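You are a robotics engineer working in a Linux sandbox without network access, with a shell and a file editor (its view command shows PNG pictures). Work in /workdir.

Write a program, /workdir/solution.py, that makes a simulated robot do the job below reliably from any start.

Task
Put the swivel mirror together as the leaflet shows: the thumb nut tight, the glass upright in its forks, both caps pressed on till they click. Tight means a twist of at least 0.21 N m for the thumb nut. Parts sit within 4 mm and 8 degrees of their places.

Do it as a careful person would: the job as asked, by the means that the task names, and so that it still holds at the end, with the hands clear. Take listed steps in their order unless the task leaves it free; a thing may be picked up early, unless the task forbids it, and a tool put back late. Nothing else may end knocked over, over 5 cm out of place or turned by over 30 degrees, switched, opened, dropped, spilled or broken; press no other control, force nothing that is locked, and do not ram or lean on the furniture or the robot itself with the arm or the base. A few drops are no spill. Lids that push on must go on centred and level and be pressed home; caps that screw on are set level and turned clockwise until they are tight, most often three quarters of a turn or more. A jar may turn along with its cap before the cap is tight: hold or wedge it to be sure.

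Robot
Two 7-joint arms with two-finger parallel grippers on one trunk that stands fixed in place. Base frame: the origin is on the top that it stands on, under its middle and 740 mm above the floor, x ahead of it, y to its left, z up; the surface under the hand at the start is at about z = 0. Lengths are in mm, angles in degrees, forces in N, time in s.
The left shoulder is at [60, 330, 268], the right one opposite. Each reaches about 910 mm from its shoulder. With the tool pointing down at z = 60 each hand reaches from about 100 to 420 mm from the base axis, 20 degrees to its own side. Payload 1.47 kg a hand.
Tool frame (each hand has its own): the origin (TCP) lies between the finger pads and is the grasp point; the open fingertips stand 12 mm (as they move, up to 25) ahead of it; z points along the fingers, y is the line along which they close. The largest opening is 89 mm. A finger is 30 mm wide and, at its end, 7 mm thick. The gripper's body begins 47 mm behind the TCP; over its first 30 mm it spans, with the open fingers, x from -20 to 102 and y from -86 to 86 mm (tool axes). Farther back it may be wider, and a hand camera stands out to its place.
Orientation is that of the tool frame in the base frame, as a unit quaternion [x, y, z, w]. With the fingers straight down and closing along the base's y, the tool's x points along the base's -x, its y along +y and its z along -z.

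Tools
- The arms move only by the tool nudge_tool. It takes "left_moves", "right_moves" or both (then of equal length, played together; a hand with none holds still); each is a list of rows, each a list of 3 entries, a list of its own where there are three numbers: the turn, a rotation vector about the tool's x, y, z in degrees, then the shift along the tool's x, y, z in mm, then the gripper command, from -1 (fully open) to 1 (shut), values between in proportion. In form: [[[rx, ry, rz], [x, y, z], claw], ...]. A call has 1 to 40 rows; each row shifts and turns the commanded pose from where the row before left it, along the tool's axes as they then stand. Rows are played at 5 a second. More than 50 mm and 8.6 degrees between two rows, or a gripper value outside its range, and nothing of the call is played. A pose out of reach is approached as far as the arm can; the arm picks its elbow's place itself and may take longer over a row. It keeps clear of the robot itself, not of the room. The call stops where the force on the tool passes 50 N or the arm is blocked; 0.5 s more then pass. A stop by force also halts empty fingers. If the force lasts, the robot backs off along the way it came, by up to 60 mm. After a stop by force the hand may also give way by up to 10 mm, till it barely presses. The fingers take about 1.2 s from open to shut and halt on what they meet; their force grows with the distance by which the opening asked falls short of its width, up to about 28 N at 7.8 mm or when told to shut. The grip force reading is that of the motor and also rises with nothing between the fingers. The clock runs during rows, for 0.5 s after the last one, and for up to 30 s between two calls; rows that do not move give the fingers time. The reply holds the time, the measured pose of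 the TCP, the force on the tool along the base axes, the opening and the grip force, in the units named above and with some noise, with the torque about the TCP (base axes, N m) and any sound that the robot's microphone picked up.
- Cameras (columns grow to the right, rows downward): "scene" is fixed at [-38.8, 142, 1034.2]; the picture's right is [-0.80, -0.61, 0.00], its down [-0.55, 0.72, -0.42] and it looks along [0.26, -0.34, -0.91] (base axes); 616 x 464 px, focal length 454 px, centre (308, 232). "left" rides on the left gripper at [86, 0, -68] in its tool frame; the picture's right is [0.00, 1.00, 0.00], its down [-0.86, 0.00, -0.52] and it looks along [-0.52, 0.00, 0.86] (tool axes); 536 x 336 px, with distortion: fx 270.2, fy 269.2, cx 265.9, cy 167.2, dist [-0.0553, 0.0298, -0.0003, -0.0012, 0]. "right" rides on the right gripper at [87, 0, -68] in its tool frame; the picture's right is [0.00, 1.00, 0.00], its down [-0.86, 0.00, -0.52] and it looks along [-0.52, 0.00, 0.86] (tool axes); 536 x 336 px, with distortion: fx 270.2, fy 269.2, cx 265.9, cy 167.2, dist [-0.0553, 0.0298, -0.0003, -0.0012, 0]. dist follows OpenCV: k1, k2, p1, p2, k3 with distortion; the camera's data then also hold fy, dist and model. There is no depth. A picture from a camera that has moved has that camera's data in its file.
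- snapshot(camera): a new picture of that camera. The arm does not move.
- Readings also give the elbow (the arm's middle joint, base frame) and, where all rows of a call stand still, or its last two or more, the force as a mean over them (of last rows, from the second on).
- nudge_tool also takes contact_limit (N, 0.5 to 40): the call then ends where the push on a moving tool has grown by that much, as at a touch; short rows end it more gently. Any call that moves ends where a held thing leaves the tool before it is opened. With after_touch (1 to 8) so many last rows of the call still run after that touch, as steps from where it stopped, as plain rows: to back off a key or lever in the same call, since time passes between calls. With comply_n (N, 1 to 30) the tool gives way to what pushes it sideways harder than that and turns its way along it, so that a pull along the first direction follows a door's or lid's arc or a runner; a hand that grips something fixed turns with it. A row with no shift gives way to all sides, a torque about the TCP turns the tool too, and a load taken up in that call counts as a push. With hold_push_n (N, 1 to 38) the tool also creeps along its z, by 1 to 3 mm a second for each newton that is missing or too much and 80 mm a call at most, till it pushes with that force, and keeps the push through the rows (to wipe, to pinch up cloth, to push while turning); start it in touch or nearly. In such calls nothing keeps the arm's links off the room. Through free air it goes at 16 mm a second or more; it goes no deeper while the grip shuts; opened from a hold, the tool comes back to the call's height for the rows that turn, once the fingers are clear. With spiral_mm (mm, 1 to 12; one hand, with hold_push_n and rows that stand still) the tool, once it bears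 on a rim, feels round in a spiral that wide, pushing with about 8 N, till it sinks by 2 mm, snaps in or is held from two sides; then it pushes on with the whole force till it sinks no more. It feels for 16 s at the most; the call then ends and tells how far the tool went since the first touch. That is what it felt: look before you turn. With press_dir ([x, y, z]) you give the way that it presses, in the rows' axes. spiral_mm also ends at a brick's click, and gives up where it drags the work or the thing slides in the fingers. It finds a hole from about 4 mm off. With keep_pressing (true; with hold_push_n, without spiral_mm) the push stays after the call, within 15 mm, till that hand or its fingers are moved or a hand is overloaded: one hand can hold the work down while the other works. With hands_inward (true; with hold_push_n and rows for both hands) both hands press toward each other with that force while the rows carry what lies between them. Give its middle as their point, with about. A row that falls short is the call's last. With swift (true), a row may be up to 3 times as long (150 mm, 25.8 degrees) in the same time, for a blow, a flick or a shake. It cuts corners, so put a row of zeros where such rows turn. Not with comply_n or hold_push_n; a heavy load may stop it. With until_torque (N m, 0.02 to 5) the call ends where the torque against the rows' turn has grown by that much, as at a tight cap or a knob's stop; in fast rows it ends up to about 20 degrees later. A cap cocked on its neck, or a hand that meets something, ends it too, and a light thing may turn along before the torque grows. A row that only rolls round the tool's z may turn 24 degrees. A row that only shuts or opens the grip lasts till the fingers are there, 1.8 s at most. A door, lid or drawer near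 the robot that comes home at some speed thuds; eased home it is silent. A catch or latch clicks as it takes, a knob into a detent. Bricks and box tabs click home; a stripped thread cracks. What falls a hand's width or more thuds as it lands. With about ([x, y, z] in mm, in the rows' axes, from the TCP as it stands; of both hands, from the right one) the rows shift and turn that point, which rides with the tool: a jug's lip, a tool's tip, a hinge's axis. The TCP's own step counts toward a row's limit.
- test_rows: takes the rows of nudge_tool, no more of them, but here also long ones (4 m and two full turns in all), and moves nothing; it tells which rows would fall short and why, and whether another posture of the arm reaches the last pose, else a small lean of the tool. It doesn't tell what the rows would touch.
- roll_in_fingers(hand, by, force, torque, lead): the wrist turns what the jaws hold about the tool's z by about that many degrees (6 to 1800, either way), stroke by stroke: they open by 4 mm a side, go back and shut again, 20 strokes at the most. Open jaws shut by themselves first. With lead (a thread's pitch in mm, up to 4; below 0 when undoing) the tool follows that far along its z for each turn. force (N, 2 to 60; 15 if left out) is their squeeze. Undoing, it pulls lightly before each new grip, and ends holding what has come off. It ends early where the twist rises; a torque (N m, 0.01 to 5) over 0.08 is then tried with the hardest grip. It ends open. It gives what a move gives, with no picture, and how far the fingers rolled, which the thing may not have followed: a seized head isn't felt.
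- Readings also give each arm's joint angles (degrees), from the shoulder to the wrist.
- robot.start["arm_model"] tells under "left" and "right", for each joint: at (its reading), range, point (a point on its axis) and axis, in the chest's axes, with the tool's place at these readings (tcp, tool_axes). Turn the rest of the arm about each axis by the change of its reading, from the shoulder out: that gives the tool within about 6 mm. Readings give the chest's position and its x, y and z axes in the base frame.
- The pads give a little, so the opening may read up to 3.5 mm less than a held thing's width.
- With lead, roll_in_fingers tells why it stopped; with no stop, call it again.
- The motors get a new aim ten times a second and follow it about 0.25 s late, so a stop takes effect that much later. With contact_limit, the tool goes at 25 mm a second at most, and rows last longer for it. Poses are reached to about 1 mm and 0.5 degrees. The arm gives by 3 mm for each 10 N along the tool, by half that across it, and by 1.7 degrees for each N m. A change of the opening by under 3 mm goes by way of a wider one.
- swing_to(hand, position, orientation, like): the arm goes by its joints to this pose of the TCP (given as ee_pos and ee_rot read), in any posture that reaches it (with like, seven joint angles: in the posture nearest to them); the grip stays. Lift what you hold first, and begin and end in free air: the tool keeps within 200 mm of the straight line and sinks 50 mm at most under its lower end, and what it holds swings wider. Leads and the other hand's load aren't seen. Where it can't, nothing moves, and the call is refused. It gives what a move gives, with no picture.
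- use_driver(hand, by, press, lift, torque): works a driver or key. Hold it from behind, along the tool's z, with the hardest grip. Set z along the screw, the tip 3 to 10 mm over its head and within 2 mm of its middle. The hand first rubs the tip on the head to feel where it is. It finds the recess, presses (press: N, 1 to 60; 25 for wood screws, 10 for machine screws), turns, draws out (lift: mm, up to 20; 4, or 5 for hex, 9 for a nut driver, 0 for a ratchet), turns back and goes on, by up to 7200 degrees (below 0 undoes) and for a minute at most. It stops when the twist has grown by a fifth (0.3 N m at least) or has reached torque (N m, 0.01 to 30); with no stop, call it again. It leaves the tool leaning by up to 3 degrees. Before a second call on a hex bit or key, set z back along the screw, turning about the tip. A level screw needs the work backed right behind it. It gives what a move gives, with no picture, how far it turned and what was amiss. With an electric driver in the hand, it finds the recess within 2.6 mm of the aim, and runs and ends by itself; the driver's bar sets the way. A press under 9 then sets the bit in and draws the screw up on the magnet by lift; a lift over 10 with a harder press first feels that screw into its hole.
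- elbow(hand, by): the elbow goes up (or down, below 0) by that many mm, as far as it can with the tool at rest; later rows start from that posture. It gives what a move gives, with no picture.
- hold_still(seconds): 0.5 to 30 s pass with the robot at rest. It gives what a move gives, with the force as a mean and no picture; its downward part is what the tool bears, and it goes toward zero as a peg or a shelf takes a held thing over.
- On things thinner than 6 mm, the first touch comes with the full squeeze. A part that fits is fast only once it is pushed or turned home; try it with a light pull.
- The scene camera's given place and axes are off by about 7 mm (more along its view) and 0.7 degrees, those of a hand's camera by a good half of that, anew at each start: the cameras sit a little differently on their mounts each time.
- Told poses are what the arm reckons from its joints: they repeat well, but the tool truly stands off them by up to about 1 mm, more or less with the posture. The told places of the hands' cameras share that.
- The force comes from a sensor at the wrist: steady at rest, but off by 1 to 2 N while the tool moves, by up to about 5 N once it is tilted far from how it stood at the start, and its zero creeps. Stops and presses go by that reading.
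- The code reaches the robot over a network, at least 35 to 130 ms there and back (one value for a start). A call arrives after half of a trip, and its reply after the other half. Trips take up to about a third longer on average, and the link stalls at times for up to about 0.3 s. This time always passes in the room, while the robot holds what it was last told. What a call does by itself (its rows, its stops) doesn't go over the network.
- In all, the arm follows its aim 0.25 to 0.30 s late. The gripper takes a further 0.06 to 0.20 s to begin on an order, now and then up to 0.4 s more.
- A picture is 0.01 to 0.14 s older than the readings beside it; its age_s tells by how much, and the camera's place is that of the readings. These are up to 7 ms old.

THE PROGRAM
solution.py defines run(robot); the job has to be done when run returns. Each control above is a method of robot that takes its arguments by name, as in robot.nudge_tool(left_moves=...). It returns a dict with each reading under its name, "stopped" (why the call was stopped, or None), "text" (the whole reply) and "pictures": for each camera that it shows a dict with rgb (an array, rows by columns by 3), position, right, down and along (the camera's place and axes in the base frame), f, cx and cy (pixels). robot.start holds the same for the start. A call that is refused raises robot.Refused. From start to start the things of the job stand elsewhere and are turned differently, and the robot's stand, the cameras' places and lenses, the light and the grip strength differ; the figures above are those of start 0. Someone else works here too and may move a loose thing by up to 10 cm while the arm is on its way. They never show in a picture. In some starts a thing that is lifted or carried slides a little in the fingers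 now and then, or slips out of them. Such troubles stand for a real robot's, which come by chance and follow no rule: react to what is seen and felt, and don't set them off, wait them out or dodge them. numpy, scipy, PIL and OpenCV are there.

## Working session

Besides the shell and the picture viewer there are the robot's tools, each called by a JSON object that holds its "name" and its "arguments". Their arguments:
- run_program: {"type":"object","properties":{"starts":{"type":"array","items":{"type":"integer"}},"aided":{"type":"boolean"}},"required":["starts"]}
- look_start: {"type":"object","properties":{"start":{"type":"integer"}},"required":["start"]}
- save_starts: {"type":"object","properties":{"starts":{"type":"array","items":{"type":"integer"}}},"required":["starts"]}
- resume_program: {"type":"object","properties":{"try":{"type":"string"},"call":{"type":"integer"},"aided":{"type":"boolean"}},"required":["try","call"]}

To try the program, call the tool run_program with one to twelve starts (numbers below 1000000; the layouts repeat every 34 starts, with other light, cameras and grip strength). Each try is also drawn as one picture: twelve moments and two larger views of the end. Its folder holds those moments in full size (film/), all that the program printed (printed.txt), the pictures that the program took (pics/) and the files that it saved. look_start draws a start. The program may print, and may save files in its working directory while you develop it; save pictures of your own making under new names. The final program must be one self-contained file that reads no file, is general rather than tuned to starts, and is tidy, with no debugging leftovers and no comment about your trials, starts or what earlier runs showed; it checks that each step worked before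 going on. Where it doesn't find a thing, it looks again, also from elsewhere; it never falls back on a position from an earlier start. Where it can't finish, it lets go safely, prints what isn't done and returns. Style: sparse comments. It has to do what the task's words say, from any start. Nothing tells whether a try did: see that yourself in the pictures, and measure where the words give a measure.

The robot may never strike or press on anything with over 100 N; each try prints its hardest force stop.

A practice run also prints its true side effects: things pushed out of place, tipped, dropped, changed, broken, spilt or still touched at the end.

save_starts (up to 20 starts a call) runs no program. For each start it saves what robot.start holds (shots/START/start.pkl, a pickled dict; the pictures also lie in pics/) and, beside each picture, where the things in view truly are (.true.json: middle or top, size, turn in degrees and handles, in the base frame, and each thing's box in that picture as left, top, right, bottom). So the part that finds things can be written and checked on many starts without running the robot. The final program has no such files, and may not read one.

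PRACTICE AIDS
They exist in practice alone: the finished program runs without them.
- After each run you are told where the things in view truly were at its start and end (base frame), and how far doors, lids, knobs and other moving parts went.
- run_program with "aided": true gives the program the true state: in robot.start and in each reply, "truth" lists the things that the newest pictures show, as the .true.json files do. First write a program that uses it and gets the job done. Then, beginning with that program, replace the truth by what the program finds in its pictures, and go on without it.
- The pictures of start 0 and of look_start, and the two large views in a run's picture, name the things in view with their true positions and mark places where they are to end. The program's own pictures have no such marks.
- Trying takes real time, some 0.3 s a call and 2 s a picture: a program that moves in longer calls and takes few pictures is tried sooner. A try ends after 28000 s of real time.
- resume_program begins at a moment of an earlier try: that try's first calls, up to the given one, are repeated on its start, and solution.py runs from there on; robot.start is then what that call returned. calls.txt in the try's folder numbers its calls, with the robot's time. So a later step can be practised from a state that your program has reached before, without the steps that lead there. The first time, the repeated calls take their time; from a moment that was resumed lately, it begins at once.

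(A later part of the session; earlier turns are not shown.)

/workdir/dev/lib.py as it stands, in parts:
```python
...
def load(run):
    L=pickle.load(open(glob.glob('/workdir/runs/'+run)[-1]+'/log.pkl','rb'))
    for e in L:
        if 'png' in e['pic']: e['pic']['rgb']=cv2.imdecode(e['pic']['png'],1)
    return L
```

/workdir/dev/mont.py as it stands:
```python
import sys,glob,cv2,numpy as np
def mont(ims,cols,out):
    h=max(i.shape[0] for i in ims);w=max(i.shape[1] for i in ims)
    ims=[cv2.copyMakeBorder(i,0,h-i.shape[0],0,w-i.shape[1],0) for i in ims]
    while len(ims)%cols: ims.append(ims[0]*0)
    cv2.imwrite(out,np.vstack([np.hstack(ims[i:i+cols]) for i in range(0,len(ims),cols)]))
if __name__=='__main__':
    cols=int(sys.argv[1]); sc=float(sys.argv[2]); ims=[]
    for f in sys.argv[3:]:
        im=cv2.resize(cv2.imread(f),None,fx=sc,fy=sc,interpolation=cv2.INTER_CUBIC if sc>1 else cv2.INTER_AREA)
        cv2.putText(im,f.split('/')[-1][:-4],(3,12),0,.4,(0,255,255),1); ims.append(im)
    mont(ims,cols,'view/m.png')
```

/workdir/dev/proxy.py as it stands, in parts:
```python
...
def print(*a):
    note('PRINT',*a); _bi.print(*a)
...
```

```bash
cd /workdir && wc -l src/*.py dev/*.py && cat src/a_geom.py src/b_arm.py
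```

```text
  113 src/a_geom.py
  112 src/b_arm.py
  196 src/c_move.py
   64 dev/aid1.py
   48 dev/aid2.py
   44 dev/ba.py
   55 dev/base0.py
   22 dev/fing.py
   27 dev/lay.py
   10 dev/lib.py
   13 dev/logm.py
   12 dev/mont.py
   28 dev/ov.py
   38 dev/proxy.py
   10 dev/starts.py
  792 total
"""Assembles the swivel mirror: dish, sleeve, cross bar, thumb nut, posts, glass, caps."""
import math
from dataclasses import dataclass

import cv2
import numpy as np
from scipy.spatial.transform import Rotation

HANDS = ("left", "right")
X, Y, Z = np.eye(3)


class Trouble(Exception):
    """A step did not work; it may be tried again."""


class Slipped(Trouble):
    """The part is no longer between the fingers."""


# ---------------------------------------------------------------- geometry

def norm(v):
    return np.linalg.norm(v, axis=-1)


def unit(v):
    return v / np.maximum(norm(v), 1e-9)[..., None]


def turn(vector):
    return Rotation.from_rotvec(vector, degrees=True).as_matrix()


def turn_of(matrix):
    return Rotation.from_matrix(matrix).as_rotvec(degrees=True)


def frame(place=(0, 0, 0), axes=np.eye(3)):
    pose = np.eye(4)
    pose[:3, :3], pose[:3, 3] = axes, place
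    return pose


def spin(vector):
    return frame(axes=turn(vector))


def inv(pose):
    return np.linalg.inv(pose)


def carry(pose, points):
    return np.asarray(points, float) @ pose[:3, :3].T + pose[:3, 3]


def raised(pose, by):
    return frame(Z * by) @ pose


def heading(v):
    return math.degrees(math.atan2(v[1], v[0]))


def lean(v):
    """Angle between a unit vector and the vertical."""
    return math.degrees(math.acos(np.clip(v[2], -1, 1)))


def wrap(angle, period=360.0):
    return (angle + period / 2) % period - period / 2


class Solid:
    """A box, or a cylinder about its own z."""

    def __init__(self, pose, half, is_round):
        self.pose, self.half, self.is_round = pose, np.array(half, float), is_round

    def at(self, pose):
        return Solid(pose @ self.pose, self.half, self.is_round)

    def distance(self, points):
        p = np.abs((points - self.pose[:3, 3]) @ self.pose[:3, :3])
        if self.is_round:
            gaps = [np.hypot(p[..., 0], p[..., 1]) - self.half[0], p[..., 2] - self.half[2]]
        else:
            gaps = [p[..., i] - self.half[i] for i in range(3)]
        return np.sqrt(sum(np.maximum(g, 0) ** 2 for g in gaps)) + np.minimum(np.maximum.reduce(gaps), 0)


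def box(length, width, z0, z1, x=0.0, y=0.0):
    return Solid(frame((x, y, (z0 + z1) / 2)), (length / 2, width / 2, (z1 - z0) / 2), False)


def drum(radius, z0, z1, x=0.0, y=0.0):
    return Solid(frame((x, y, (z0 + z1) / 2)), (radius, radius, (z1 - z0) / 2), True)


def clearance(centres, radii, solids):
    """Least gap between the balls (..., n, 3) and the solids."""
    gap = np.full(centres.shape[:-2], 999.0)
    for solid in solids:
        gap = np.minimum(gap, (solid.distance(centres) - radii).min(-1))
    return gap


def ball_gap(centres, radii, others, other_radii):
    square = ((centres ** 2).sum(-1)[..., :, None] + (others ** 2).sum(-1)[..., None, :]
              - 2 * centres @ np.swapaxes(others, -1, -2))
    return (np.sqrt(np.maximum(square, 0)) - radii[:, None] - other_radii).min((-1, -2))


# ---------------------------------------------------------------- the robot's shape

FULL_OPENING = 89.0
MAST = [drum(48, 0, 100), box(170, 54, 85, 118, x=-28),
        drum(22, 0, 900).at(frame((-8, 0, 110), turn(Y * -14)))]


def tip_reach(opening):
    """How far the fingertips stand ahead of the TCP."""
    return float(np.interp(opening, (0, 20, 44, 66, 89), (23.6, 24.0, 22.5, 18.5, 11.0)))


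def hand_balls(opening):
    """The gripper with its camera as balls (x, y, z, radius) in the tool frame."""
    tip, pad = tip_reach(opening), opening / 2
    balls = []
    for side in (-1, 1):
        for x in (-11.5, 0, 11.5):
            balls += [(x, side * (pad + 3.5), tip - back, 3.8) for back in (3.3, 12, 22)]
        for x in (-8, 8):
            balls += [(x, side * (pad + 8), tip - back, 8) for back in (24, 38, 52)]
        balls += [(0, side * (pad + 24), tip - 68, 20), (0, side * (pad / 2 + 38), -75, 24),
                  (0, side * 15, -68, 21), (0, side * 22, -108, 37)]
    balls += [(0, 0, -145, 44), (94, 0, -80, 23), (72, 0, -106, 9), (55, 0, -120, 9), (-48, 0, -103, 30)]
    return np.array(balls, float)


class Chain:
    """Kinematics of one arm; postures are in degrees and come in batches."""

    def __init__(self, model, chest):
        self.zero = np.array(model["at"], float)
        self.low, self.high = np.array(model["range"], float).T
        self.points = carry(chest, model["point"])
        self.axes = unit(np.array(model["axis"], float) @ chest[:3, :3].T)
        axes = Rotation.from_matrix(np.array(model["tool_axes"], float).T).as_matrix()
        self.tool = chest @ frame(model["tcp"], axes)
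        self.shoulder = self.points[0]
        self.sense = np.sign(self.axes[0, 2])
        self.cross = np.cross(np.eye(3), self.axes[:, None, :])

    def forward(self, postures):
        angles = np.radians(np.atleast_2d(postures) - self.zero)
        sin, cos = np.sin(angles)[..., None, None], np.cos(angles)[..., None, None]
        steps = np.eye(3) + sin * self.cross + (1 - cos) * (self.cross @ self.cross)
        rot, shift = np.tile(np.eye(3), (len(angles), 1, 1)), np.zeros((len(angles), 3))
        points, axes = [], []
        for i in range(7):
            points.append(rot @ self.points[i] + shift)
            axes.append(rot @ self.axes[i])
            rot = rot @ steps[:, i]
            shift = points[-1] - rot @ self.points[i]
        tools = np.tile(np.eye(4), (len(angles), 1, 1))
        tools[:, :3, :3], tools[:, :3, 3] = rot, shift
        return tools @ self.tool, np.stack(points, 1), np.stack(axes, 1)

    def solve(self, goals, seeds, rounds=25, margin=3.0):
        """Postures near the seeds that reach the goals, and which of them do."""
        q = np.array(np.atleast_2d(seeds), float)
        goals = np.broadcast_to(goals, (len(q), 4, 4))
        todo = np.arange(len(q))
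        for _ in range(rounds):
            tools, points, axes = self.forward(q[todo])
            twist = Rotation.from_matrix(goals[todo, :3, :3] @ tools[:, :3, :3].transpose(0, 2, 1)).as_rotvec()
            error = np.hstack([(goals[todo, :3, 3] - tools[:, :3, 3]) / 300, twist])
            jac = np.concatenate([np.cross(axes, tools[:, None, :3, 3] - points) / 300, axes], 2)
            short = norm(error) > 4e-4
            todo, jac, error = todo[short], jac[short], error[short]
            if not len(todo):
                break
            damping = (1e-5 + 0.03 * norm(error) ** 2)[:, None, None] * np.eye(6)
            step = np.degrees(jac @ np.linalg.solve(jac.transpose(0, 2, 1) @ jac + damping, error[..., None]))[..., 0]
            q[todo] += step * np.minimum(1, 35 / np.abs(step).max(1, keepdims=True))
            q[:, :6] = np.clip(q[:, :6], self.low[:6] + margin, self.high[:6] - margin)
        q[:, 6] = wrap(q[:, 6])
        reached = (q[:, 6] > self.low[6] + margin) & (q[:, 6] < self.high[6] - margin)
        reached[todo] = False
        return q, reached

    def elbow_up(self, goals):
        """Seed postures with the arm in the upright plane through the wrist."""
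        way = goals[:, :3, 3] - 247 * goals[:, :3, 2] - self.shoulder
        bend = np.clip(np.hypot(way[:, 0], way[:, 1]) / 700, 0.3, 1)
        q = np.zeros((len(goals), 7))
        q[:, 0] = self.sense * np.degrees(np.arctan2(way[:, 1], way[:, 0]))
        q[:, 1], q[:, 3] = 130 * bend - 75, 215 - 150 * bend
        q[:, 5] = 180 - q[:, 1] - q[:, 3]
        tools, _, axes = self.forward(q)
        have, want = tools[:, :3, 1], goals[:, :3, 1]
        q[:, 6] = np.degrees(np.arctan2((np.cross(have, want) * axes[:, 6]).sum(1), (have * want).sum(1)))
        return q

    def link_balls(self, postures):
        """Tool poses, and the arm's links as balls from the shoulder out."""
        tools, p, a = self.forward(postures)
        a = self.sense * a
        shoulder, elbow, wrist, flange = p[:, 1], p[:, 3], p[:, 4], p[:, 6]
        upper, fore, ahead = unit(p[:, 2] - shoulder), a[:, 4], tools[:, :3, 2]
        balls = [(shoulder, 56), (shoulder + 72 * a[:, 1], 52),
                 (shoulder + 72 * a[:, 1] + 60 * upper, 48), (shoulder + 55 * a[:, 1] + 115 * upper, 50),
                 (shoulder + 125 * upper, 52), (shoulder + 190 * upper, 50), (shoulder + 245 * upper, 50),
                 (elbow, 56), (elbow - 55 * a[:, 3], 50), (wrist - 300 * fore - 50 * a[:, 3], 50),
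                 (wrist - 255 * fore, 50), (wrist - 200 * fore, 46), (wrist - 145 * fore, 46),
                 (wrist - 90 * fore + 35 * a[:, 5], 42), (wrist - 10 * fore + 50 * a[:, 5], 42),
                 (wrist, 50), (flange - 105 * ahead, 50), (flange - 50 * ahead, 44)]
        return tools, np.stack([b[0] for b in balls], 1), np.array([b[1] for b in balls], float)

    def column(self):
        x, y, z = self.shoulder
        return [drum(64, 0, 12, x, y), drum(48, 0, z, x, y), box(50, 50, 15, 60, x - 65, y)]
```

```bash
cd /workdir && cat src/c_move.py dev/aid1.py dev/aid2.py dev/proxy.py
```

```text
# ---------------------------------------------------------------- moving

def aim(yaw, tilt=0.0):
    """Tool axes with the camera on the side of yaw and the fingers tipped that way by tilt."""
    return turn(Z * yaw) @ turn(Y * -tilt) @ np.diag([1.0, -1.0, -1.0])


class Arm:
    def __init__(self, rig, name):
        start = rig.robot.start
        self.rig, self.name = rig, name
        self.chain = Chain(start["arm_model"][name], frame(start["chest position"], np.array(start["chest axes"]).T))
        self.claw = -1.0
        self.load = None
        self.load_pose = None
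        self.aimed = self.pose

    def read(self, what):
        return np.array(self.rig.state[f"{self.name}_{what}"], float)

    @property
    def pose(self):
        return frame(self.read("ee_pos"), Rotation.from_quat(self.read("ee_rot")).as_matrix())

    @property
    def posture(self):
        return self.read("joint angles")

    @property
    def opening(self):
        return float(self.read("opening"))

    @property
    def other(self):
        return next(arm for arm in self.rig.arms if arm is not self)

    def tool_balls(self, opening=None, part=None, part_pose=None):
        if opening is None:
            opening, part, part_pose = self.opening, self.load, self.load_pose
        balls = hand_balls(opening)
        if part is None:
            return balls
        held = part.kind.balls
        return np.vstack([balls, np.c_[carry(part_pose, held[:, :3]), held[:, 3]]])

    def balls(self, postures, tool_balls):
        tools, centres, radii = self.chain.link_balls(postures)
        ends = tool_balls[:, :3] @ tools[:, :3, :3].transpose(0, 2, 1) + tools[:, None, :3, 3]
        return np.concatenate([centres, ends], 1), np.r_[radii, tool_balls[:, 3]]

    def room(self, postures, tool_balls, solids, mind_other=False):
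        """Least gap to the table, the solids and the robot itself, for each posture."""
        centres, radii = self.balls(postures, tool_balls)
        gaps = [(centres[..., 2] - radii).min(1) * 4 + 4,
                clearance(centres[:, 5:], radii[5:], solids),
                clearance(centres[:, 5:], radii[5:], MAST + self.other.chain.column()) - 6,
                clearance(centres[:, 9:], radii[9:], self.chain.column()) - 6,
                ball_gap(centres[:, 12:], radii[12:], centres[:, :6], radii[:6])]
        if mind_other:
            gaps.append(ball_gap(centres, radii, *self.other.balls(self.other.posture, self.other.tool_balls())) - 20)
        return np.minimum.reduce(gaps)

    def strain(self, postures):
        """A cost for postures near a limit, stretched or with the elbow swung out."""
        spare = np.minimum(postures - self.chain.low, self.chain.high - postures)
        return ((np.maximum(0, 1 - spare / [25, 20, 20, 10, 20, 20, 30]) ** 2).sum(1) * 4
                + np.maximum(0, 1 - (postures[:, 3] - 23) / 35) ** 2 * 6
                + (np.abs(postures[:, 2]) + np.abs(postures[:, 4])) / 150 + np.abs(postures[:, 6]) / 600)

    def rate(self, goals, lift, tool_balls, solids):
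        """For each goal: the cost of working at it and up to lift above it, and the posture up there."""
        goals = np.array(goals)
        costs, tops = np.full(len(goals), np.inf), np.zeros((len(goals), 7))
        ends = tool_balls[:, :3] @ goals[:, :3, :3].transpose(0, 2, 1) + goals[:, None, :3, 3]
        open_goals = ((clearance(ends, tool_balls[:, 3], solids + MAST) > 1)
                      & (norm(goals[:, :3, 3] - 247 * goals[:, :3, 2] - self.chain.shoulder) < 730))
        for swivel in (0, 40, -40, 85, -85):
            which = np.flatnonzero(open_goals & (costs > 3))
            if not len(which):
                break
            q = self.chain.elbow_up(goals[which]) + swivel * np.array([-0.8, 0, 1, 0, 0, 0, 0])
            cost = np.zeros(len(which))
            for height in np.linspace(0, lift, 3):
                new, reached = self.chain.solve(raised(goals[which], height), q)
                reached &= (np.abs(new - q).max(1) < 50) | (height == 0)
                which, q, cost = which[reached], new[reached], cost[reached]
                if not len(which):
                    break
                gap = self.room(q, tool_balls, solids)
                cost = np.maximum(cost, np.where(gap > 1, self.strain(q) + 30 / np.clip(gap, 1, 30), np.inf))
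            else:
                better = cost < costs[which]
                costs[which[better]], tops[which[better]] = cost[better], q[better]
        return costs, tops

    def play(self, rows, **options):
        moves = [[[float(a) for a in spin_by], [float(a) for a in shift], self.claw] for spin_by, shift in rows]
        reply = self.rig.call("nudge_tool", **{f"{self.name}_moves": moves}, **options)
        for spin_by, shift in rows:
            self.aimed = self.aimed @ frame(shift, turn(spin_by))
        if reply["stopped"] or "hold_push_n" in options or "comply_n" in options:
            self.aimed = self.pose
        return reply

    def line(self, goal, step=25.0, **options):
        """Moves the tool straight to the goal, step mm to a row."""
        if norm(self.aimed[:3, 3] - self.pose[:3, 3]) > 3:
            self.aimed = self.pose
        pose = self.aimed
        twist, way = turn_of(pose[:3, :3].T @ goal[:3, :3]), goal[:3, 3] - pose[:3, 3]
        count = int(np.clip(math.ceil(max(norm(way) / step, norm(twist) / 7)), 1, 40))
        rows = [(twist / count, way / count @ pose[:3, :3] @ turn(twist * i / count)) for i in range(count)]
        return self.play(rows, **options)

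    def rise(self, by, step=25.0, **options):
        return self.line(raised(self.pose, by), step, **options)

    def stay(self, rows=1, **options):
        return self.play([(np.zeros(3), np.zeros(3))] * rows, **options)

    def open_to(self, opening):
        self.claw = float(np.clip(1 - 2 * opening / FULL_OPENING, -1, 1))
        return self.stay()

    def route(self, goal, solids):
        """Postures that lead clear of everything from here to the goal posture."""
        ends, tool_balls = np.array([self.posture, goal]), self.tool_balls()
        tools = self.chain.forward(ends)[0]
        end_room = self.room(ends, tool_balls, solids, True)
        if end_room[1] < 0:
            return None

        def clear(stops):
            path = np.vstack([np.linspace(a, b, int(np.abs(b - a).max() / 1.5) + 2) for a, b in zip(stops, stops[1:])])
            away = norm(self.chain.forward(path)[0][:, None, :3, 3] - tools[:, :3, 3])
            wanted = np.minimum(18, (np.minimum(end_room - 1, end_room * 0.7) + away * 0.1).min(1))
            return (self.room(path, tool_balls, solids, True) > wanted).all()

        if clear(ends):
            return [goal]
        lifts = []
        for level in sorted({*tools[:, 2, 3], *(z for z in (150, 200, 260, 330, 420) if z > tools[:, 2, 3].min())}):
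            highs, reached = self.chain.solve(np.array([raised(t, max(0, level - t[2, 3])) for t in tools]), ends)
            highs = [high if ok and clear([end, high]) else end for high, ok, end in zip(highs, reached, ends)]
            if clear(highs):
                return [*highs, goal]
            lifts.append(highs)
        random = np.random.default_rng(0)
        for attempt in range(250):
            first, last = lifts[random.integers(len(lifts))][0], lifts[random.integers(len(lifts))][1]
            via = first + (last - first) * random.uniform(0, 1, 7)
            via += random.normal(0, 8 + attempt / 8, 7) * (1, 1, 0.5, 1, 0.5, 1, 1)
            via = np.clip(via, self.chain.low + 6, self.chain.high - 6)
            if clear([first, via]) and clear([via, last]):
                return [first, via, last, goal]
        return None

    def swing(self, goal):
        """Goes straight in the joints, in pieces that bulge little from a straight line."""
        start = self.posture
        if np.abs(goal - start).max() < 0.3:
            return
        first, middle, last = self.chain.forward(np.linspace(start, goal, 3))[0]
        bulge = middle[:3, 3] - (first[:3, 3] + last[:3, 3]) / 2
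        if norm(bulge) > 90 or bulge[2] < -25:
            self.swing((start + goal) / 2)
            self.swing(goal)
            return
        reply = self.rig.call("swing_to", hand=self.name, position=last[:3, 3].tolist(), like=goal.tolist(),
                              orientation=Rotation.from_matrix(last[:3, :3]).as_quat().tolist())
        self.aimed = last
        if reply["stopped"] or norm(self.pose[:3, 3] - last[:3, 3]) > 12:
            raise Trouble(f"the {self.name} arm was held up on its way: {reply['stopped']}")


class Rig:
    """The robot's controls, with the newest readings."""

    def __init__(self, robot):
        self.robot, self.state = robot, robot.start
        self.arms = [Arm(self, name) for name in HANDS]

    def call(self, control, **arguments):
        try:
            self.state = getattr(self.robot, control)(**arguments)
        except self.robot.Refused as refusal:
            raise Trouble(f"{control} was refused: {refusal}") from None
        for arm in self.arms:
            if arm.load is not None and arm.opening < 2:
                raise Slipped(f"the {arm.load.name} slipped out of the {arm.name} hand")
        return self.state

    def settle(self, seconds=0.5):
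        return self.call("hold_still", seconds=seconds)


class K:
    def __init__(s,solids,balls=()): s.solids=solids; s.balls=np.array(balls,float).reshape(-1,4)
KINDS={'mirror foot':K([drum(62,0,17),drum(4,0,124)]),'trinket dish':K([drum(54,0,18)],[(44*math.cos(a),44*math.sin(a),9,11) for a in np.arange(16)*.3927]),
'stem sleeve':K([drum(11,0,60)],[(0,0,z,12) for z in (10,25)]),'cross bar':K([box(176,22,0,16)],[(x,0,9,11) for x in range(-80,81,16)]),
'fork post':K([drum(8,0,115)],[(0,0,z,9) for z in range(7,70,10)]),'round mirror':K([box(166,8,56,64),drum(60,-7,7).at(frame((0,0,60),turn(X*90)))],[(52*math.cos(a),0,60+52*math.sin(a),9) for a in np.arange(24)*.2618]+[(x,0,60,5) for x in(-79,-68,68,79)]),
'thumb nut':K([drum(15,0,15)],[(0,0,12,15)]),'post cap':K([drum(11.5,0,22)],[(0,0,11,12)]),'mirror holder':K([box(108,44,0,30)]),'post holder':K([box(120,50,0,18)]),'clipboard':K([box(228,320,0,18)]),
'leaflet':K([box(420,100,0,325,y=50).at(frame((0,-96,0),turn(X*-35.5)))])}
class Thing:
    def __init__(s,t):
        s.name=t['name']; s.kind=KINDS[s.name]; s.t=t; s.pose=frame((*t['centre'][:2],t['foot_top_z'][0]),turn(Z*t['yaw']))
def grip_pose(xy,low,yaw,tilt,width):
    ax=-9*np.clip(tilt/30,-1,1); t=math.radians(abs(tilt)); R=aim(yaw,tilt)
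    z=low+6*math.cos(t)+(15-abs(ax))*math.sin(t)
    return frame(np.array([xy[0],xy[1],z])-R@[ax,0,tip_reach(width)-6],R)
class Job:
    def __init__(s,robot):
        s.rig=Rig(robot); s.things=[]; s.take(robot.start.get('truth',[]))
    def take(s,tr):
        for t in tr:
            if t['name'] not in KINDS: continue
            n=Thing(t); same=[o for o in s.things if o.name==n.name]
            if n.name in('fork post','post cap'):
                same.sort(key=lambda o:norm(o.pose[:2,3]-n.pose[:2,3]))
                if len(same)<2 and not(same and norm(same[0].pose[:2,3]-n.pose[:2,3])<20): same=[]
                elif norm(same[0].pose[:2,3]-n.pose[:2,3])>20: continue
            if same: same[0].pose=n.pose; same[0].t=t
            else: s.things.append(n)
    def snap(s,c,show=()):
        s.rig.settle(); o=s.rig.robot.snapshot(camera=c); s.take(o['truth'])
        for t in o['truth']:
            if t['name'] in show: note('   TRUE',{k:v for k,v in t.items() if k!='box'})
    def get(s,n): return [t for t in s.things if t.name==n]
    def solids(s,*skip): return [so.at(t.pose) for t in s.things if t not in skip for so in t.kind.solids]
    def travel(s,a,q):
        r=a.route(q,s.solids(a.load))
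        if r is None: raise Trouble('no route')
        for x in r: a.swing(x)
    def survey(s):
        for a in s.rig.arms: a.rise(345-a.pose[2,3],45)
        arms=sorted(s.rig.arms,key=lambda a:-abs(a.pose[1,3]))
        for a in arms:
            sg=1 if a.name=='left' else -1
            for k in (135,45,-45,-135):
                T=frame((340,sg*230,370),aim(-sg*20-sg*k))
                q,ok=a.chain.solve(T,a.chain.elbow_up(T[None])); a.swing(q[0]); s.snap(a.name)
        s.snap('scene')
    def fetch(s,a,th,goal,low,width,tilt,yaws,spins,lift,lift2,on=()):
        c=th.pose[:3,3]; y0=heading(th.pose[:3,0])
        G=[grip_pose(c,c[2]+low,y0+y,tilt,width) for y in yaws]
        cost,q=a.rate(G,lift,a.tool_balls(width+22),s.solids(th,*on)); best=None
        for i in np.argsort(cost)[:1 if len(spins)>2 else 24]:
            if not np.isfinite(cost[i]): break
            hold=inv(G[i])@th.pose
            P=[goal@spin(Z*k)@inv(hold) for k in spins]
            c2,q2=a.rate(P,lift2,a.tool_balls(width+12),s.solids(th,*s.built)); j=np.argmin(c2)
            if best is None or cost[i]+c2[j]<best[0]: best=(cost[i]+c2[j],G[i],q[i],P[j],q2[j],hold)
        note('== fetch',th.name,best[0]); _,g,q,p,q2,hold=best
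        a.open_to(width+22); s.travel(a,q); s.snap(a.name,[th.name])
        g=th.pose@inv(hold) if len(spins)<=2 else frame(th.pose[:3,3]-c)@g
        a.line(raised(g,12)); s.rig.settle(); a.line(g,contact_limit=5); s.snap(a.name,[th.name]); a.open_to(0); a.load,a.load_pose=th,hold
        a.rise(lift); s.snap(a.name,[th.name]); s.travel(a,q2); s.snap(a.name,[th.name,'mirror foot'])
        return p
    def drop(s,a,w,up):
        th=a.load; th.done=True; th.pose=a.pose@a.load_pose; a.load=None; s.built.append(th); s.snap(a.name,[th.name]); a.open_to(w+12); a.rise(up); s.snap(a.name,[t.name for t in s.built])
def run(robot):
    j=Job(robot); rig=j.rig; L,a=rig.arms
    for x in rig.arms: x.rise(345-x.pose[2,3],45)
    T=frame((300,400,370),aim(0)); L.swing(L.chain.solve(T,L.chain.elbow_up(T[None]))[0][0])
    T=frame((400,-300,370),aim(0)); a.swing(a.chain.solve(T,a.chain.elbow_up(T[None]))[0][0]); j.snap('right'); j.snap('scene')
    foot=j.get('mirror foot')[0]; j.built=[foot]; A=list(range(0,360,15)); fx=lambda:foot.pose[:2,3]
    bottom=lambda:(a.pose@a.load_pose)[2,3]
    def onto(p,z0,top=124,tol=2,sp=2.5):
        a.line(raised(p,top+4-z0)); j.snap(a.name,[a.load.name])
        for i in range(4):
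            o=a.rise(z0-3-bottom(),5,contact_limit=4); note('bottom at',bottom())
            if bottom()<z0+tol: break
            a.stay(3,hold_push_n=5,spiral_mm=sp,press_dir=(-a.pose[2,:3]).tolist()); note('bottom at',bottom())
            if bottom()<z0+tol: break
        return bottom()
    p=j.fetch(a,j.get('trinket dish')[0],frame((*fx(),18)),6.5,24,42,A,A,60,125); z=onto(p,18); j.drop(a,24,125)
    p=j.fetch(a,j.get('stem sleeve')[0],frame((*fx(),36)),32,22,0,A,A,60,110); z=onto(p,36); j.drop(a,22,80)
    bar=j.get('cross bar')[0]
    p=j.fetch(a,bar,frame((*fx(),96),turn(Z*110)),2,22,0,[0,180],[0,180],60,55); z=onto(p,96); j.drop(a,22,70)
    nut=j.get('thumb nut')[0]
    p=j.fetch(a,nut,frame((*fx(),112)),3,30,0,A,A,60,40)
    for dx,dy in[(0,0)]+[(r*math.cos(k*1.047+r),r*math.sin(k*1.047+r)) for r in(.8,1.5) for k in range(6)]:
        a.line(frame((dx,dy,15))@p); a.rise(-11,2,contact_limit=3); note('peck',dx,dy,(a.pose@a.load_pose)[:3,3])
        if bottom()<123: break
    j.snap(a.name,['thumb nut']); a.load=None; j.built.append(nut)
    for i in range(12):
        n=int((165-a.chain.sense*a.posture[6])/15)
        o=a.play([(Z*15,Z*15*1.25/360)]*n,until_torque=.3,hold_push_n=4); j.snap(a.name,['thumb nut','cross bar','mirror foot'])
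        if o['stopped'] or nut.pose[2,3]<112.5: break
        a.open_to(42); n=int((165+a.chain.sense*a.posture[6])/23.5); a.play([(Z*-23.5,Z*0)]*n); a.open_to(0)
    for push in(4,15,25):
        a.open_to(42); a.play([(Z*-23.5,Z*0)]*5); a.open_to(0)
        a.play([(Z*4,Z*0)]*25,until_torque=.35,hold_push_n=push); j.snap(a.name,['thumb nut','cross bar','mirror foot'])
    a.open_to(42); a.rise(70); j.snap(a.name,['thumb nut','cross bar','mirror foot'])
    posts=j.get('fork post')
    for th,sg in zip(posts,(1,-1)):
        p=j.fetch(a,th,bar.pose@frame((74*sg,0,1)),62,16,0,[90,270],[0,180],75,40,on=j.get('post holder')); z=onto(p,97,112,6); j.drop(a,16,75)
    m=j.get('round mirror')[0]
    p=j.fetch(a,m,bar.pose@frame((0,0,z+115-22-60-96)),92,14,0,[0,180],[0,180],60,45,on=j.get('mirror holder')); onto(p,z+115-22-60,z+115-57,8); j.drop(a,14,50)
    for th,sg in zip(j.get('post cap'),(1,-1)):
        p=j.fetch(a,th,bar.pose@frame((74*sg,0,z+115-12-96)),3,23,0,A,A,60,30)
        y=min([heading(bar.pose[:3,0])+k for k in(0,180)],key=lambda y:abs(wrap(y-heading(p[:3,0])))); p[:3,:3]=aim(y); a.line(raised(p,30))
        onto(p,z+115-12,z+115,10.5); j.snap(a.name,['post cap'])
        for f in(8,12,16,20,25):
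            o=a.stay(6,hold_push_n=f); note('bottom',bottom())
            if 'click' in o['text']: break
        j.drop(a,23,70)
    j.snap('scene',[t.name for t in j.built])

# ---- development logging
import pickle as _pk, time as _tm, traceback as _tb, builtins as _bi, sys as _sys
_LOG=[]; _OUT=open('trace.txt','w'); _T0=_tm.time()
def note(*a):
    _OUT.write(' '.join(np.array2string(x,precision=2,suppress_small=True,max_line_width=200) if isinstance(x,np.ndarray) else f'{x:.2f}' if isinstance(x,float) else str(x) for x in a)+'\n'); _OUT.flush()
def print(*a):
    note('PRINT',*a); _bi.print(*a)
class _Proxy:
    def __init__(s,r): s._r=r; s.start=r.start; s.Refused=r.Refused; s._n=0; s._last=r.start; s._h='left'
    def __getattr__(s,name):
        def f(**kw):
            s._n+=1
            st=[x.name for x in _tb.extract_stack() if x.name not in('f','call','play','run','<module>','settle','main') and x.name[0]!='_'][-4:]
            try: o=getattr(s._r,name)(**kw)
            except s._r.Refused as e:
                note(f'#{s._n}',name,'REFUSED',e,kw if name=='swing_to' else ''); raise
            if name=='snapshot':
                c=kw['camera']; p=dict(o['pictures'][c]); p['png']=cv2.imencode('.png',p.pop('rgb'))[1]
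                _LOG.append(dict(tag=f'#{s._n} '+'/'.join(st[-3:-1]),cam=c,pic=p,read={k:v for k,v in s._last.items() if k not in('pictures','text','truth')},truth=o.get('truth')))
                note(f'#{s._n}','SNAP',len(_LOG),c,'/'.join(st))
            elif name=='test_rows': note(f'#{s._n}','test',o['text'])
            else:
                s._last=o; h=s._h=kw.get('hand') or ('left' if 'left_moves' in kw else 'right' if 'right_moves' in kw else s._h)
                ex=[l for l in o['text'].split('\n') if not l.startswith(('left_','right_','chest','time')) and 'joints allow' not in l]
                op={k:v for k,v in kw.items() if k not in('hand','left_moves','right_moves','position','orientation','like','seconds')}
                if name=='swing_to': op='dq %.0f q %s'%(np.abs(np.array(kw['like'])-o[h+'_joint angles']).max(),np.round(o[h+'_joint angles']).astype(int).tolist())
                elif 'press_dir' in op: op['press_dir']='..'
                if 'about' in op: op['about']='..'
                note(f'#{s._n}','%.0f/%.0f'%(o['time'],_tm.time()-_T0),name[:5],h[0],'/'.join(st[-3:]),op or '',o[h+'_ee_pos'],'F',o[h+'_force'],'T',o[h+'_wrist_torque'],'op',o[h+'_opening'],o[h+'_finger_force'],('STOP '+o['stopped'].replace('stopped in ','').replace('the force on the tool changed by as much as was asked','touch').split('; the commanded')[0]) if o['stopped'] else '',*[l for l in ex if not o['stopped'] or o['stopped'] not in l])
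            return o
        return f
_run=run
def run(robot):
    try: _run(_Proxy(robot))
    except Exception: note(_tb.format_exc()); _bi.print('CRASH',_tb.format_exc()[-600:])
    finally:
        _pk.dump(_LOG,open('log.pkl','wb')); _pk.dump(dict(robot.start),open('start.pkl','wb')); note('real',_tm.time()-_T0); _OUT.close()
```

```bash
cd /workdir && ls runs/ && tail -30 runs/008_start23/trace.txt | cut -c1-330 && tail -5 runs/008_start23/calls.txt | cut -c1-200; grep -n "" dev/starts.txt | sed -n '1,3p' | cut -c1-600
```

```text
003_start23
004_start19
005_start23
006_start10
006_start16
006_start32
006_start6
007_start0
007_start1
007_start11
007_start15
007_start20
007_start25
007_start27
007_start28
007_start31
007_start33
007_start4
007_start9
008_start18
008_start23
008_start24
008_start26
   TRUE {'name': 'cross bar', 'centre': [409.0, -79.0, 104.0], 'size': [176.0, 22.0, 16.0], 'yaw': 136.0, 'tilt': 0, 'foot_top_z': [96.0, 112.0]}
   TRUE {'name': 'thumb nut', 'centre': [409.0, -79.0, 119.0], 'size': [30.0, 30.0, 15.0], 'yaw': 105.0, 'tilt': 0, 'foot_top_z': [112.0, 127.0]}
#168 237/681 nudge r open_to/stay  [408.1, -78.5, 123.1] F [0.0, 0.2, 0.0] T [-0.02, 0.01, 0.0] op 41.50 0.20 
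#169 239/688 nudge r   [408.5, -78.9, 123.2] F [-0.7, -0.4, 0.9] T [-0.05, -0.02, -0.05] op 42.00 1.30 
#170 240/693 nudge r open_to/stay  [409.2, -78.7, 123.5] F [1.7, 0.0, 0.7] T [-0.01, -0.02, -0.04] op 29.20 27.90 
#171 244/711 nudge r  {'until_torque': 0.35, 'hold_push_n': 25} [412.5, -77.5, 99.4] F [0.2, -0.8, 0.9] T [-0.08, 0.05, 0.05] op 24.00 28.10 STOP row 12 (right hand): the torque grew by the amount asked
#172 245/716 hold_ r snap  [412.5, -77.5, 99.4] F [-1.1, -0.2, 0.2] T [-0.06, 0.0, 0.1] op 24.40 27.50 
#173 SNAP 38 right snap
   TRUE {'name': 'mirror foot', 'centre': [409.0, -79.0, 62.0], 'size': [124.0, 124.0, 124.0], 'yaw': -177.0, 'tilt': 0, 'foot_top_z': [0.0, 124.0]}
   TRUE {'name': 'cross bar', 'centre': [410.0, -79.0, 104.0], 'size': [176.0, 22.0, 16.0], 'yaw': -156.0, 'tilt': 0, 'foot_top_z': [96.0, 112.0]}
   TRUE {'name': 'thumb nut', 'centre': [409.0, -79.0, 119.0], 'size': [30.0, 30.0, 15.0], 'yaw': 134.0, 'tilt': 0, 'foot_top_z': [112.0, 127.0]}
#174 246/720 nudge r open_to/stay  [412.5, -77.4, 99.4] F [0.1, 0.2, 0.1] T [-0.02, 0.02, 0.0] op 41.50 0.10 
#175 247/721 nudge r rise/line  [412.2, -77.5, 169.5] F [0.4, 0.5, 0.0] T [-0.06, 0.07, -0.01] op 41.50 0.10 
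#176 248/723 hold_ r snap  [412.4, -77.4, 169.3] F [0.0, 0.0, -0.1] T [0.0, 0.01, 0.0] op 41.50 0.00 
#177 SNAP 39 right snap
   TRUE {'name': 'mirror foot', 'centre': [409.0, -79.0, 62.0], 'size': [124.0, 124.0, 124.0], 'yaw': -177.0, 'tilt': 0, 'foot_top_z': [0.0, 124.0]}
   TRUE {'name': 'cross bar', 'centre': [410.0, -79.0, 104.0], 'size': [176.0, 22.0, 16.0], 'yaw': -156.0, 'tilt': 0, 'foot_top_z': [96.0, 112.0]}
   TRUE {'name': 'thumb nut', 'centre': [409.0, -79.0, 119.0], 'size': [30.0, 30.0, 15.0], 'yaw': 134.0, 'tilt': 0, 'foot_top_z': [112.0, 127.0]}
Traceback (most recent call last):
  File "solution.py", line 568, in run
    try: _run(_Proxy(robot))
         ~~~~^^^^^^^^^^^^^^^
  File "solution.py", line 522, in run
    p=j.fetch(a,th,bar.pose@frame((74*sg,0,1)),62,16,0,[90,270],[0,180],75,40,on=j.get('post holder')); z=onto(p,97,112,6); j.drop(a,16,75)
  File "solution.py", line 478, in fetch
    note('== fetch',th.name,best[0]); _,g,q,p,q2,hold=best
                            ~~~~^^^
TypeError: 'NoneType' object is not subscriptable

real 724.02
173 245.1 s snapshot
174 246.3 s nudge_tool
175 247.4 s nudge_tool
176 248.5 s hold_still
177 248.5 s snapshot
1:== 0 [454.0, -88.4, 300.3] [385.2, -512.0, 319.0] [ -38.8  142.  1034.2] [ 0.2562 -0.3366 -0.9061] [-0.1, 0.1, 267.9]
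2:    clipboard [580, -630, 9] [228, 320, 18] -96 0 
3:    cross bar [378, -70, 8] [176, 22, 16] -124 0 
```

```bash
cd /workdir && ls runs/008_start23 runs/008_start23/film; cat dev/lib.py dev/logm.py dev/tr.sh; python3 - <<'E'
import json,glob
for f in sorted(glob.glob('/workdir/shots/23/pics/*scene*.true.json')):
    for t in json.load(open(f)): print(t)
E
```

```text
runs/008_start23:
calls.txt
film
film.png
log.pkl
pics
printed.txt
solution.py
start.pkl
trace.txt

runs/008_start23/film:
00_0s.png
01_11s.png
02_26s.png
03_55s.png
04_71s.png
05_90s.png
06_101s.png
07_127s.png
08_152s.png
09_188s.png
10_223s.png
11_249s.png
import pickle,sys,json,glob,os
sys.path.insert(0,'/workdir/dev')
from mont import mont
import numpy as np, cv2
np.set_printoptions(precision=2,suppress=True,linewidth=200)
def load(run):
    L=pickle.load(open(glob.glob('/workdir/runs/'+run)[-1]+'/log.pkl','rb'))
    for e in L:
        if 'png' in e['pic']: e['pic']['rgb']=cv2.imdecode(e['pic']['png'],1)
    return L
import sys,pickle,cv2,numpy as np
sys.path.insert(0,'dev')
from mont import mont
L=pickle.load(open(sys.argv[1]+'/log.pkl','rb')); cols=int(sys.argv[2]); sc=float(sys.argv[3])
crop=eval(sys.argv[5]) if len(sys.argv)>5 else None
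ims=[]
for i in eval(sys.argv[4]):
    if i>len(L): continue
    e=L[i-1]; im=cv2.imdecode(e['pic']['png'],1)[:,:,::-1]
    if crop and e['cam']!='scene': im=im[crop[1]:crop[3],crop[0]:crop[2]]
    im=cv2.resize(im,None,fx=sc,fy=sc,interpolation=cv2.INTER_CUBIC if sc>1 else cv2.INTER_AREA)
    cv2.putText(im,f"{i} {e['tag']}",(3,12),0,.45,(0,255,255),1); ims.append(im)
mont(ims,cols,'view/m.png')
#!/bin/bash
grep -v -e SNAP -e "hold_ . [a-z_/]*snap" $1/trace.txt | sed "s/'name': //; s/'centre': //; s/'size': \[[^]]*\], //; s/\.0\([],]\)/\1/g; s/, /,/g; s/'//g; s/contact_limit/cl/; s/ T \[[^]]*,\([^],]*\)\]/ Tz \1/; s/foot_top_z/z/" | cut -c1-${2:-260}
time_s
things
```

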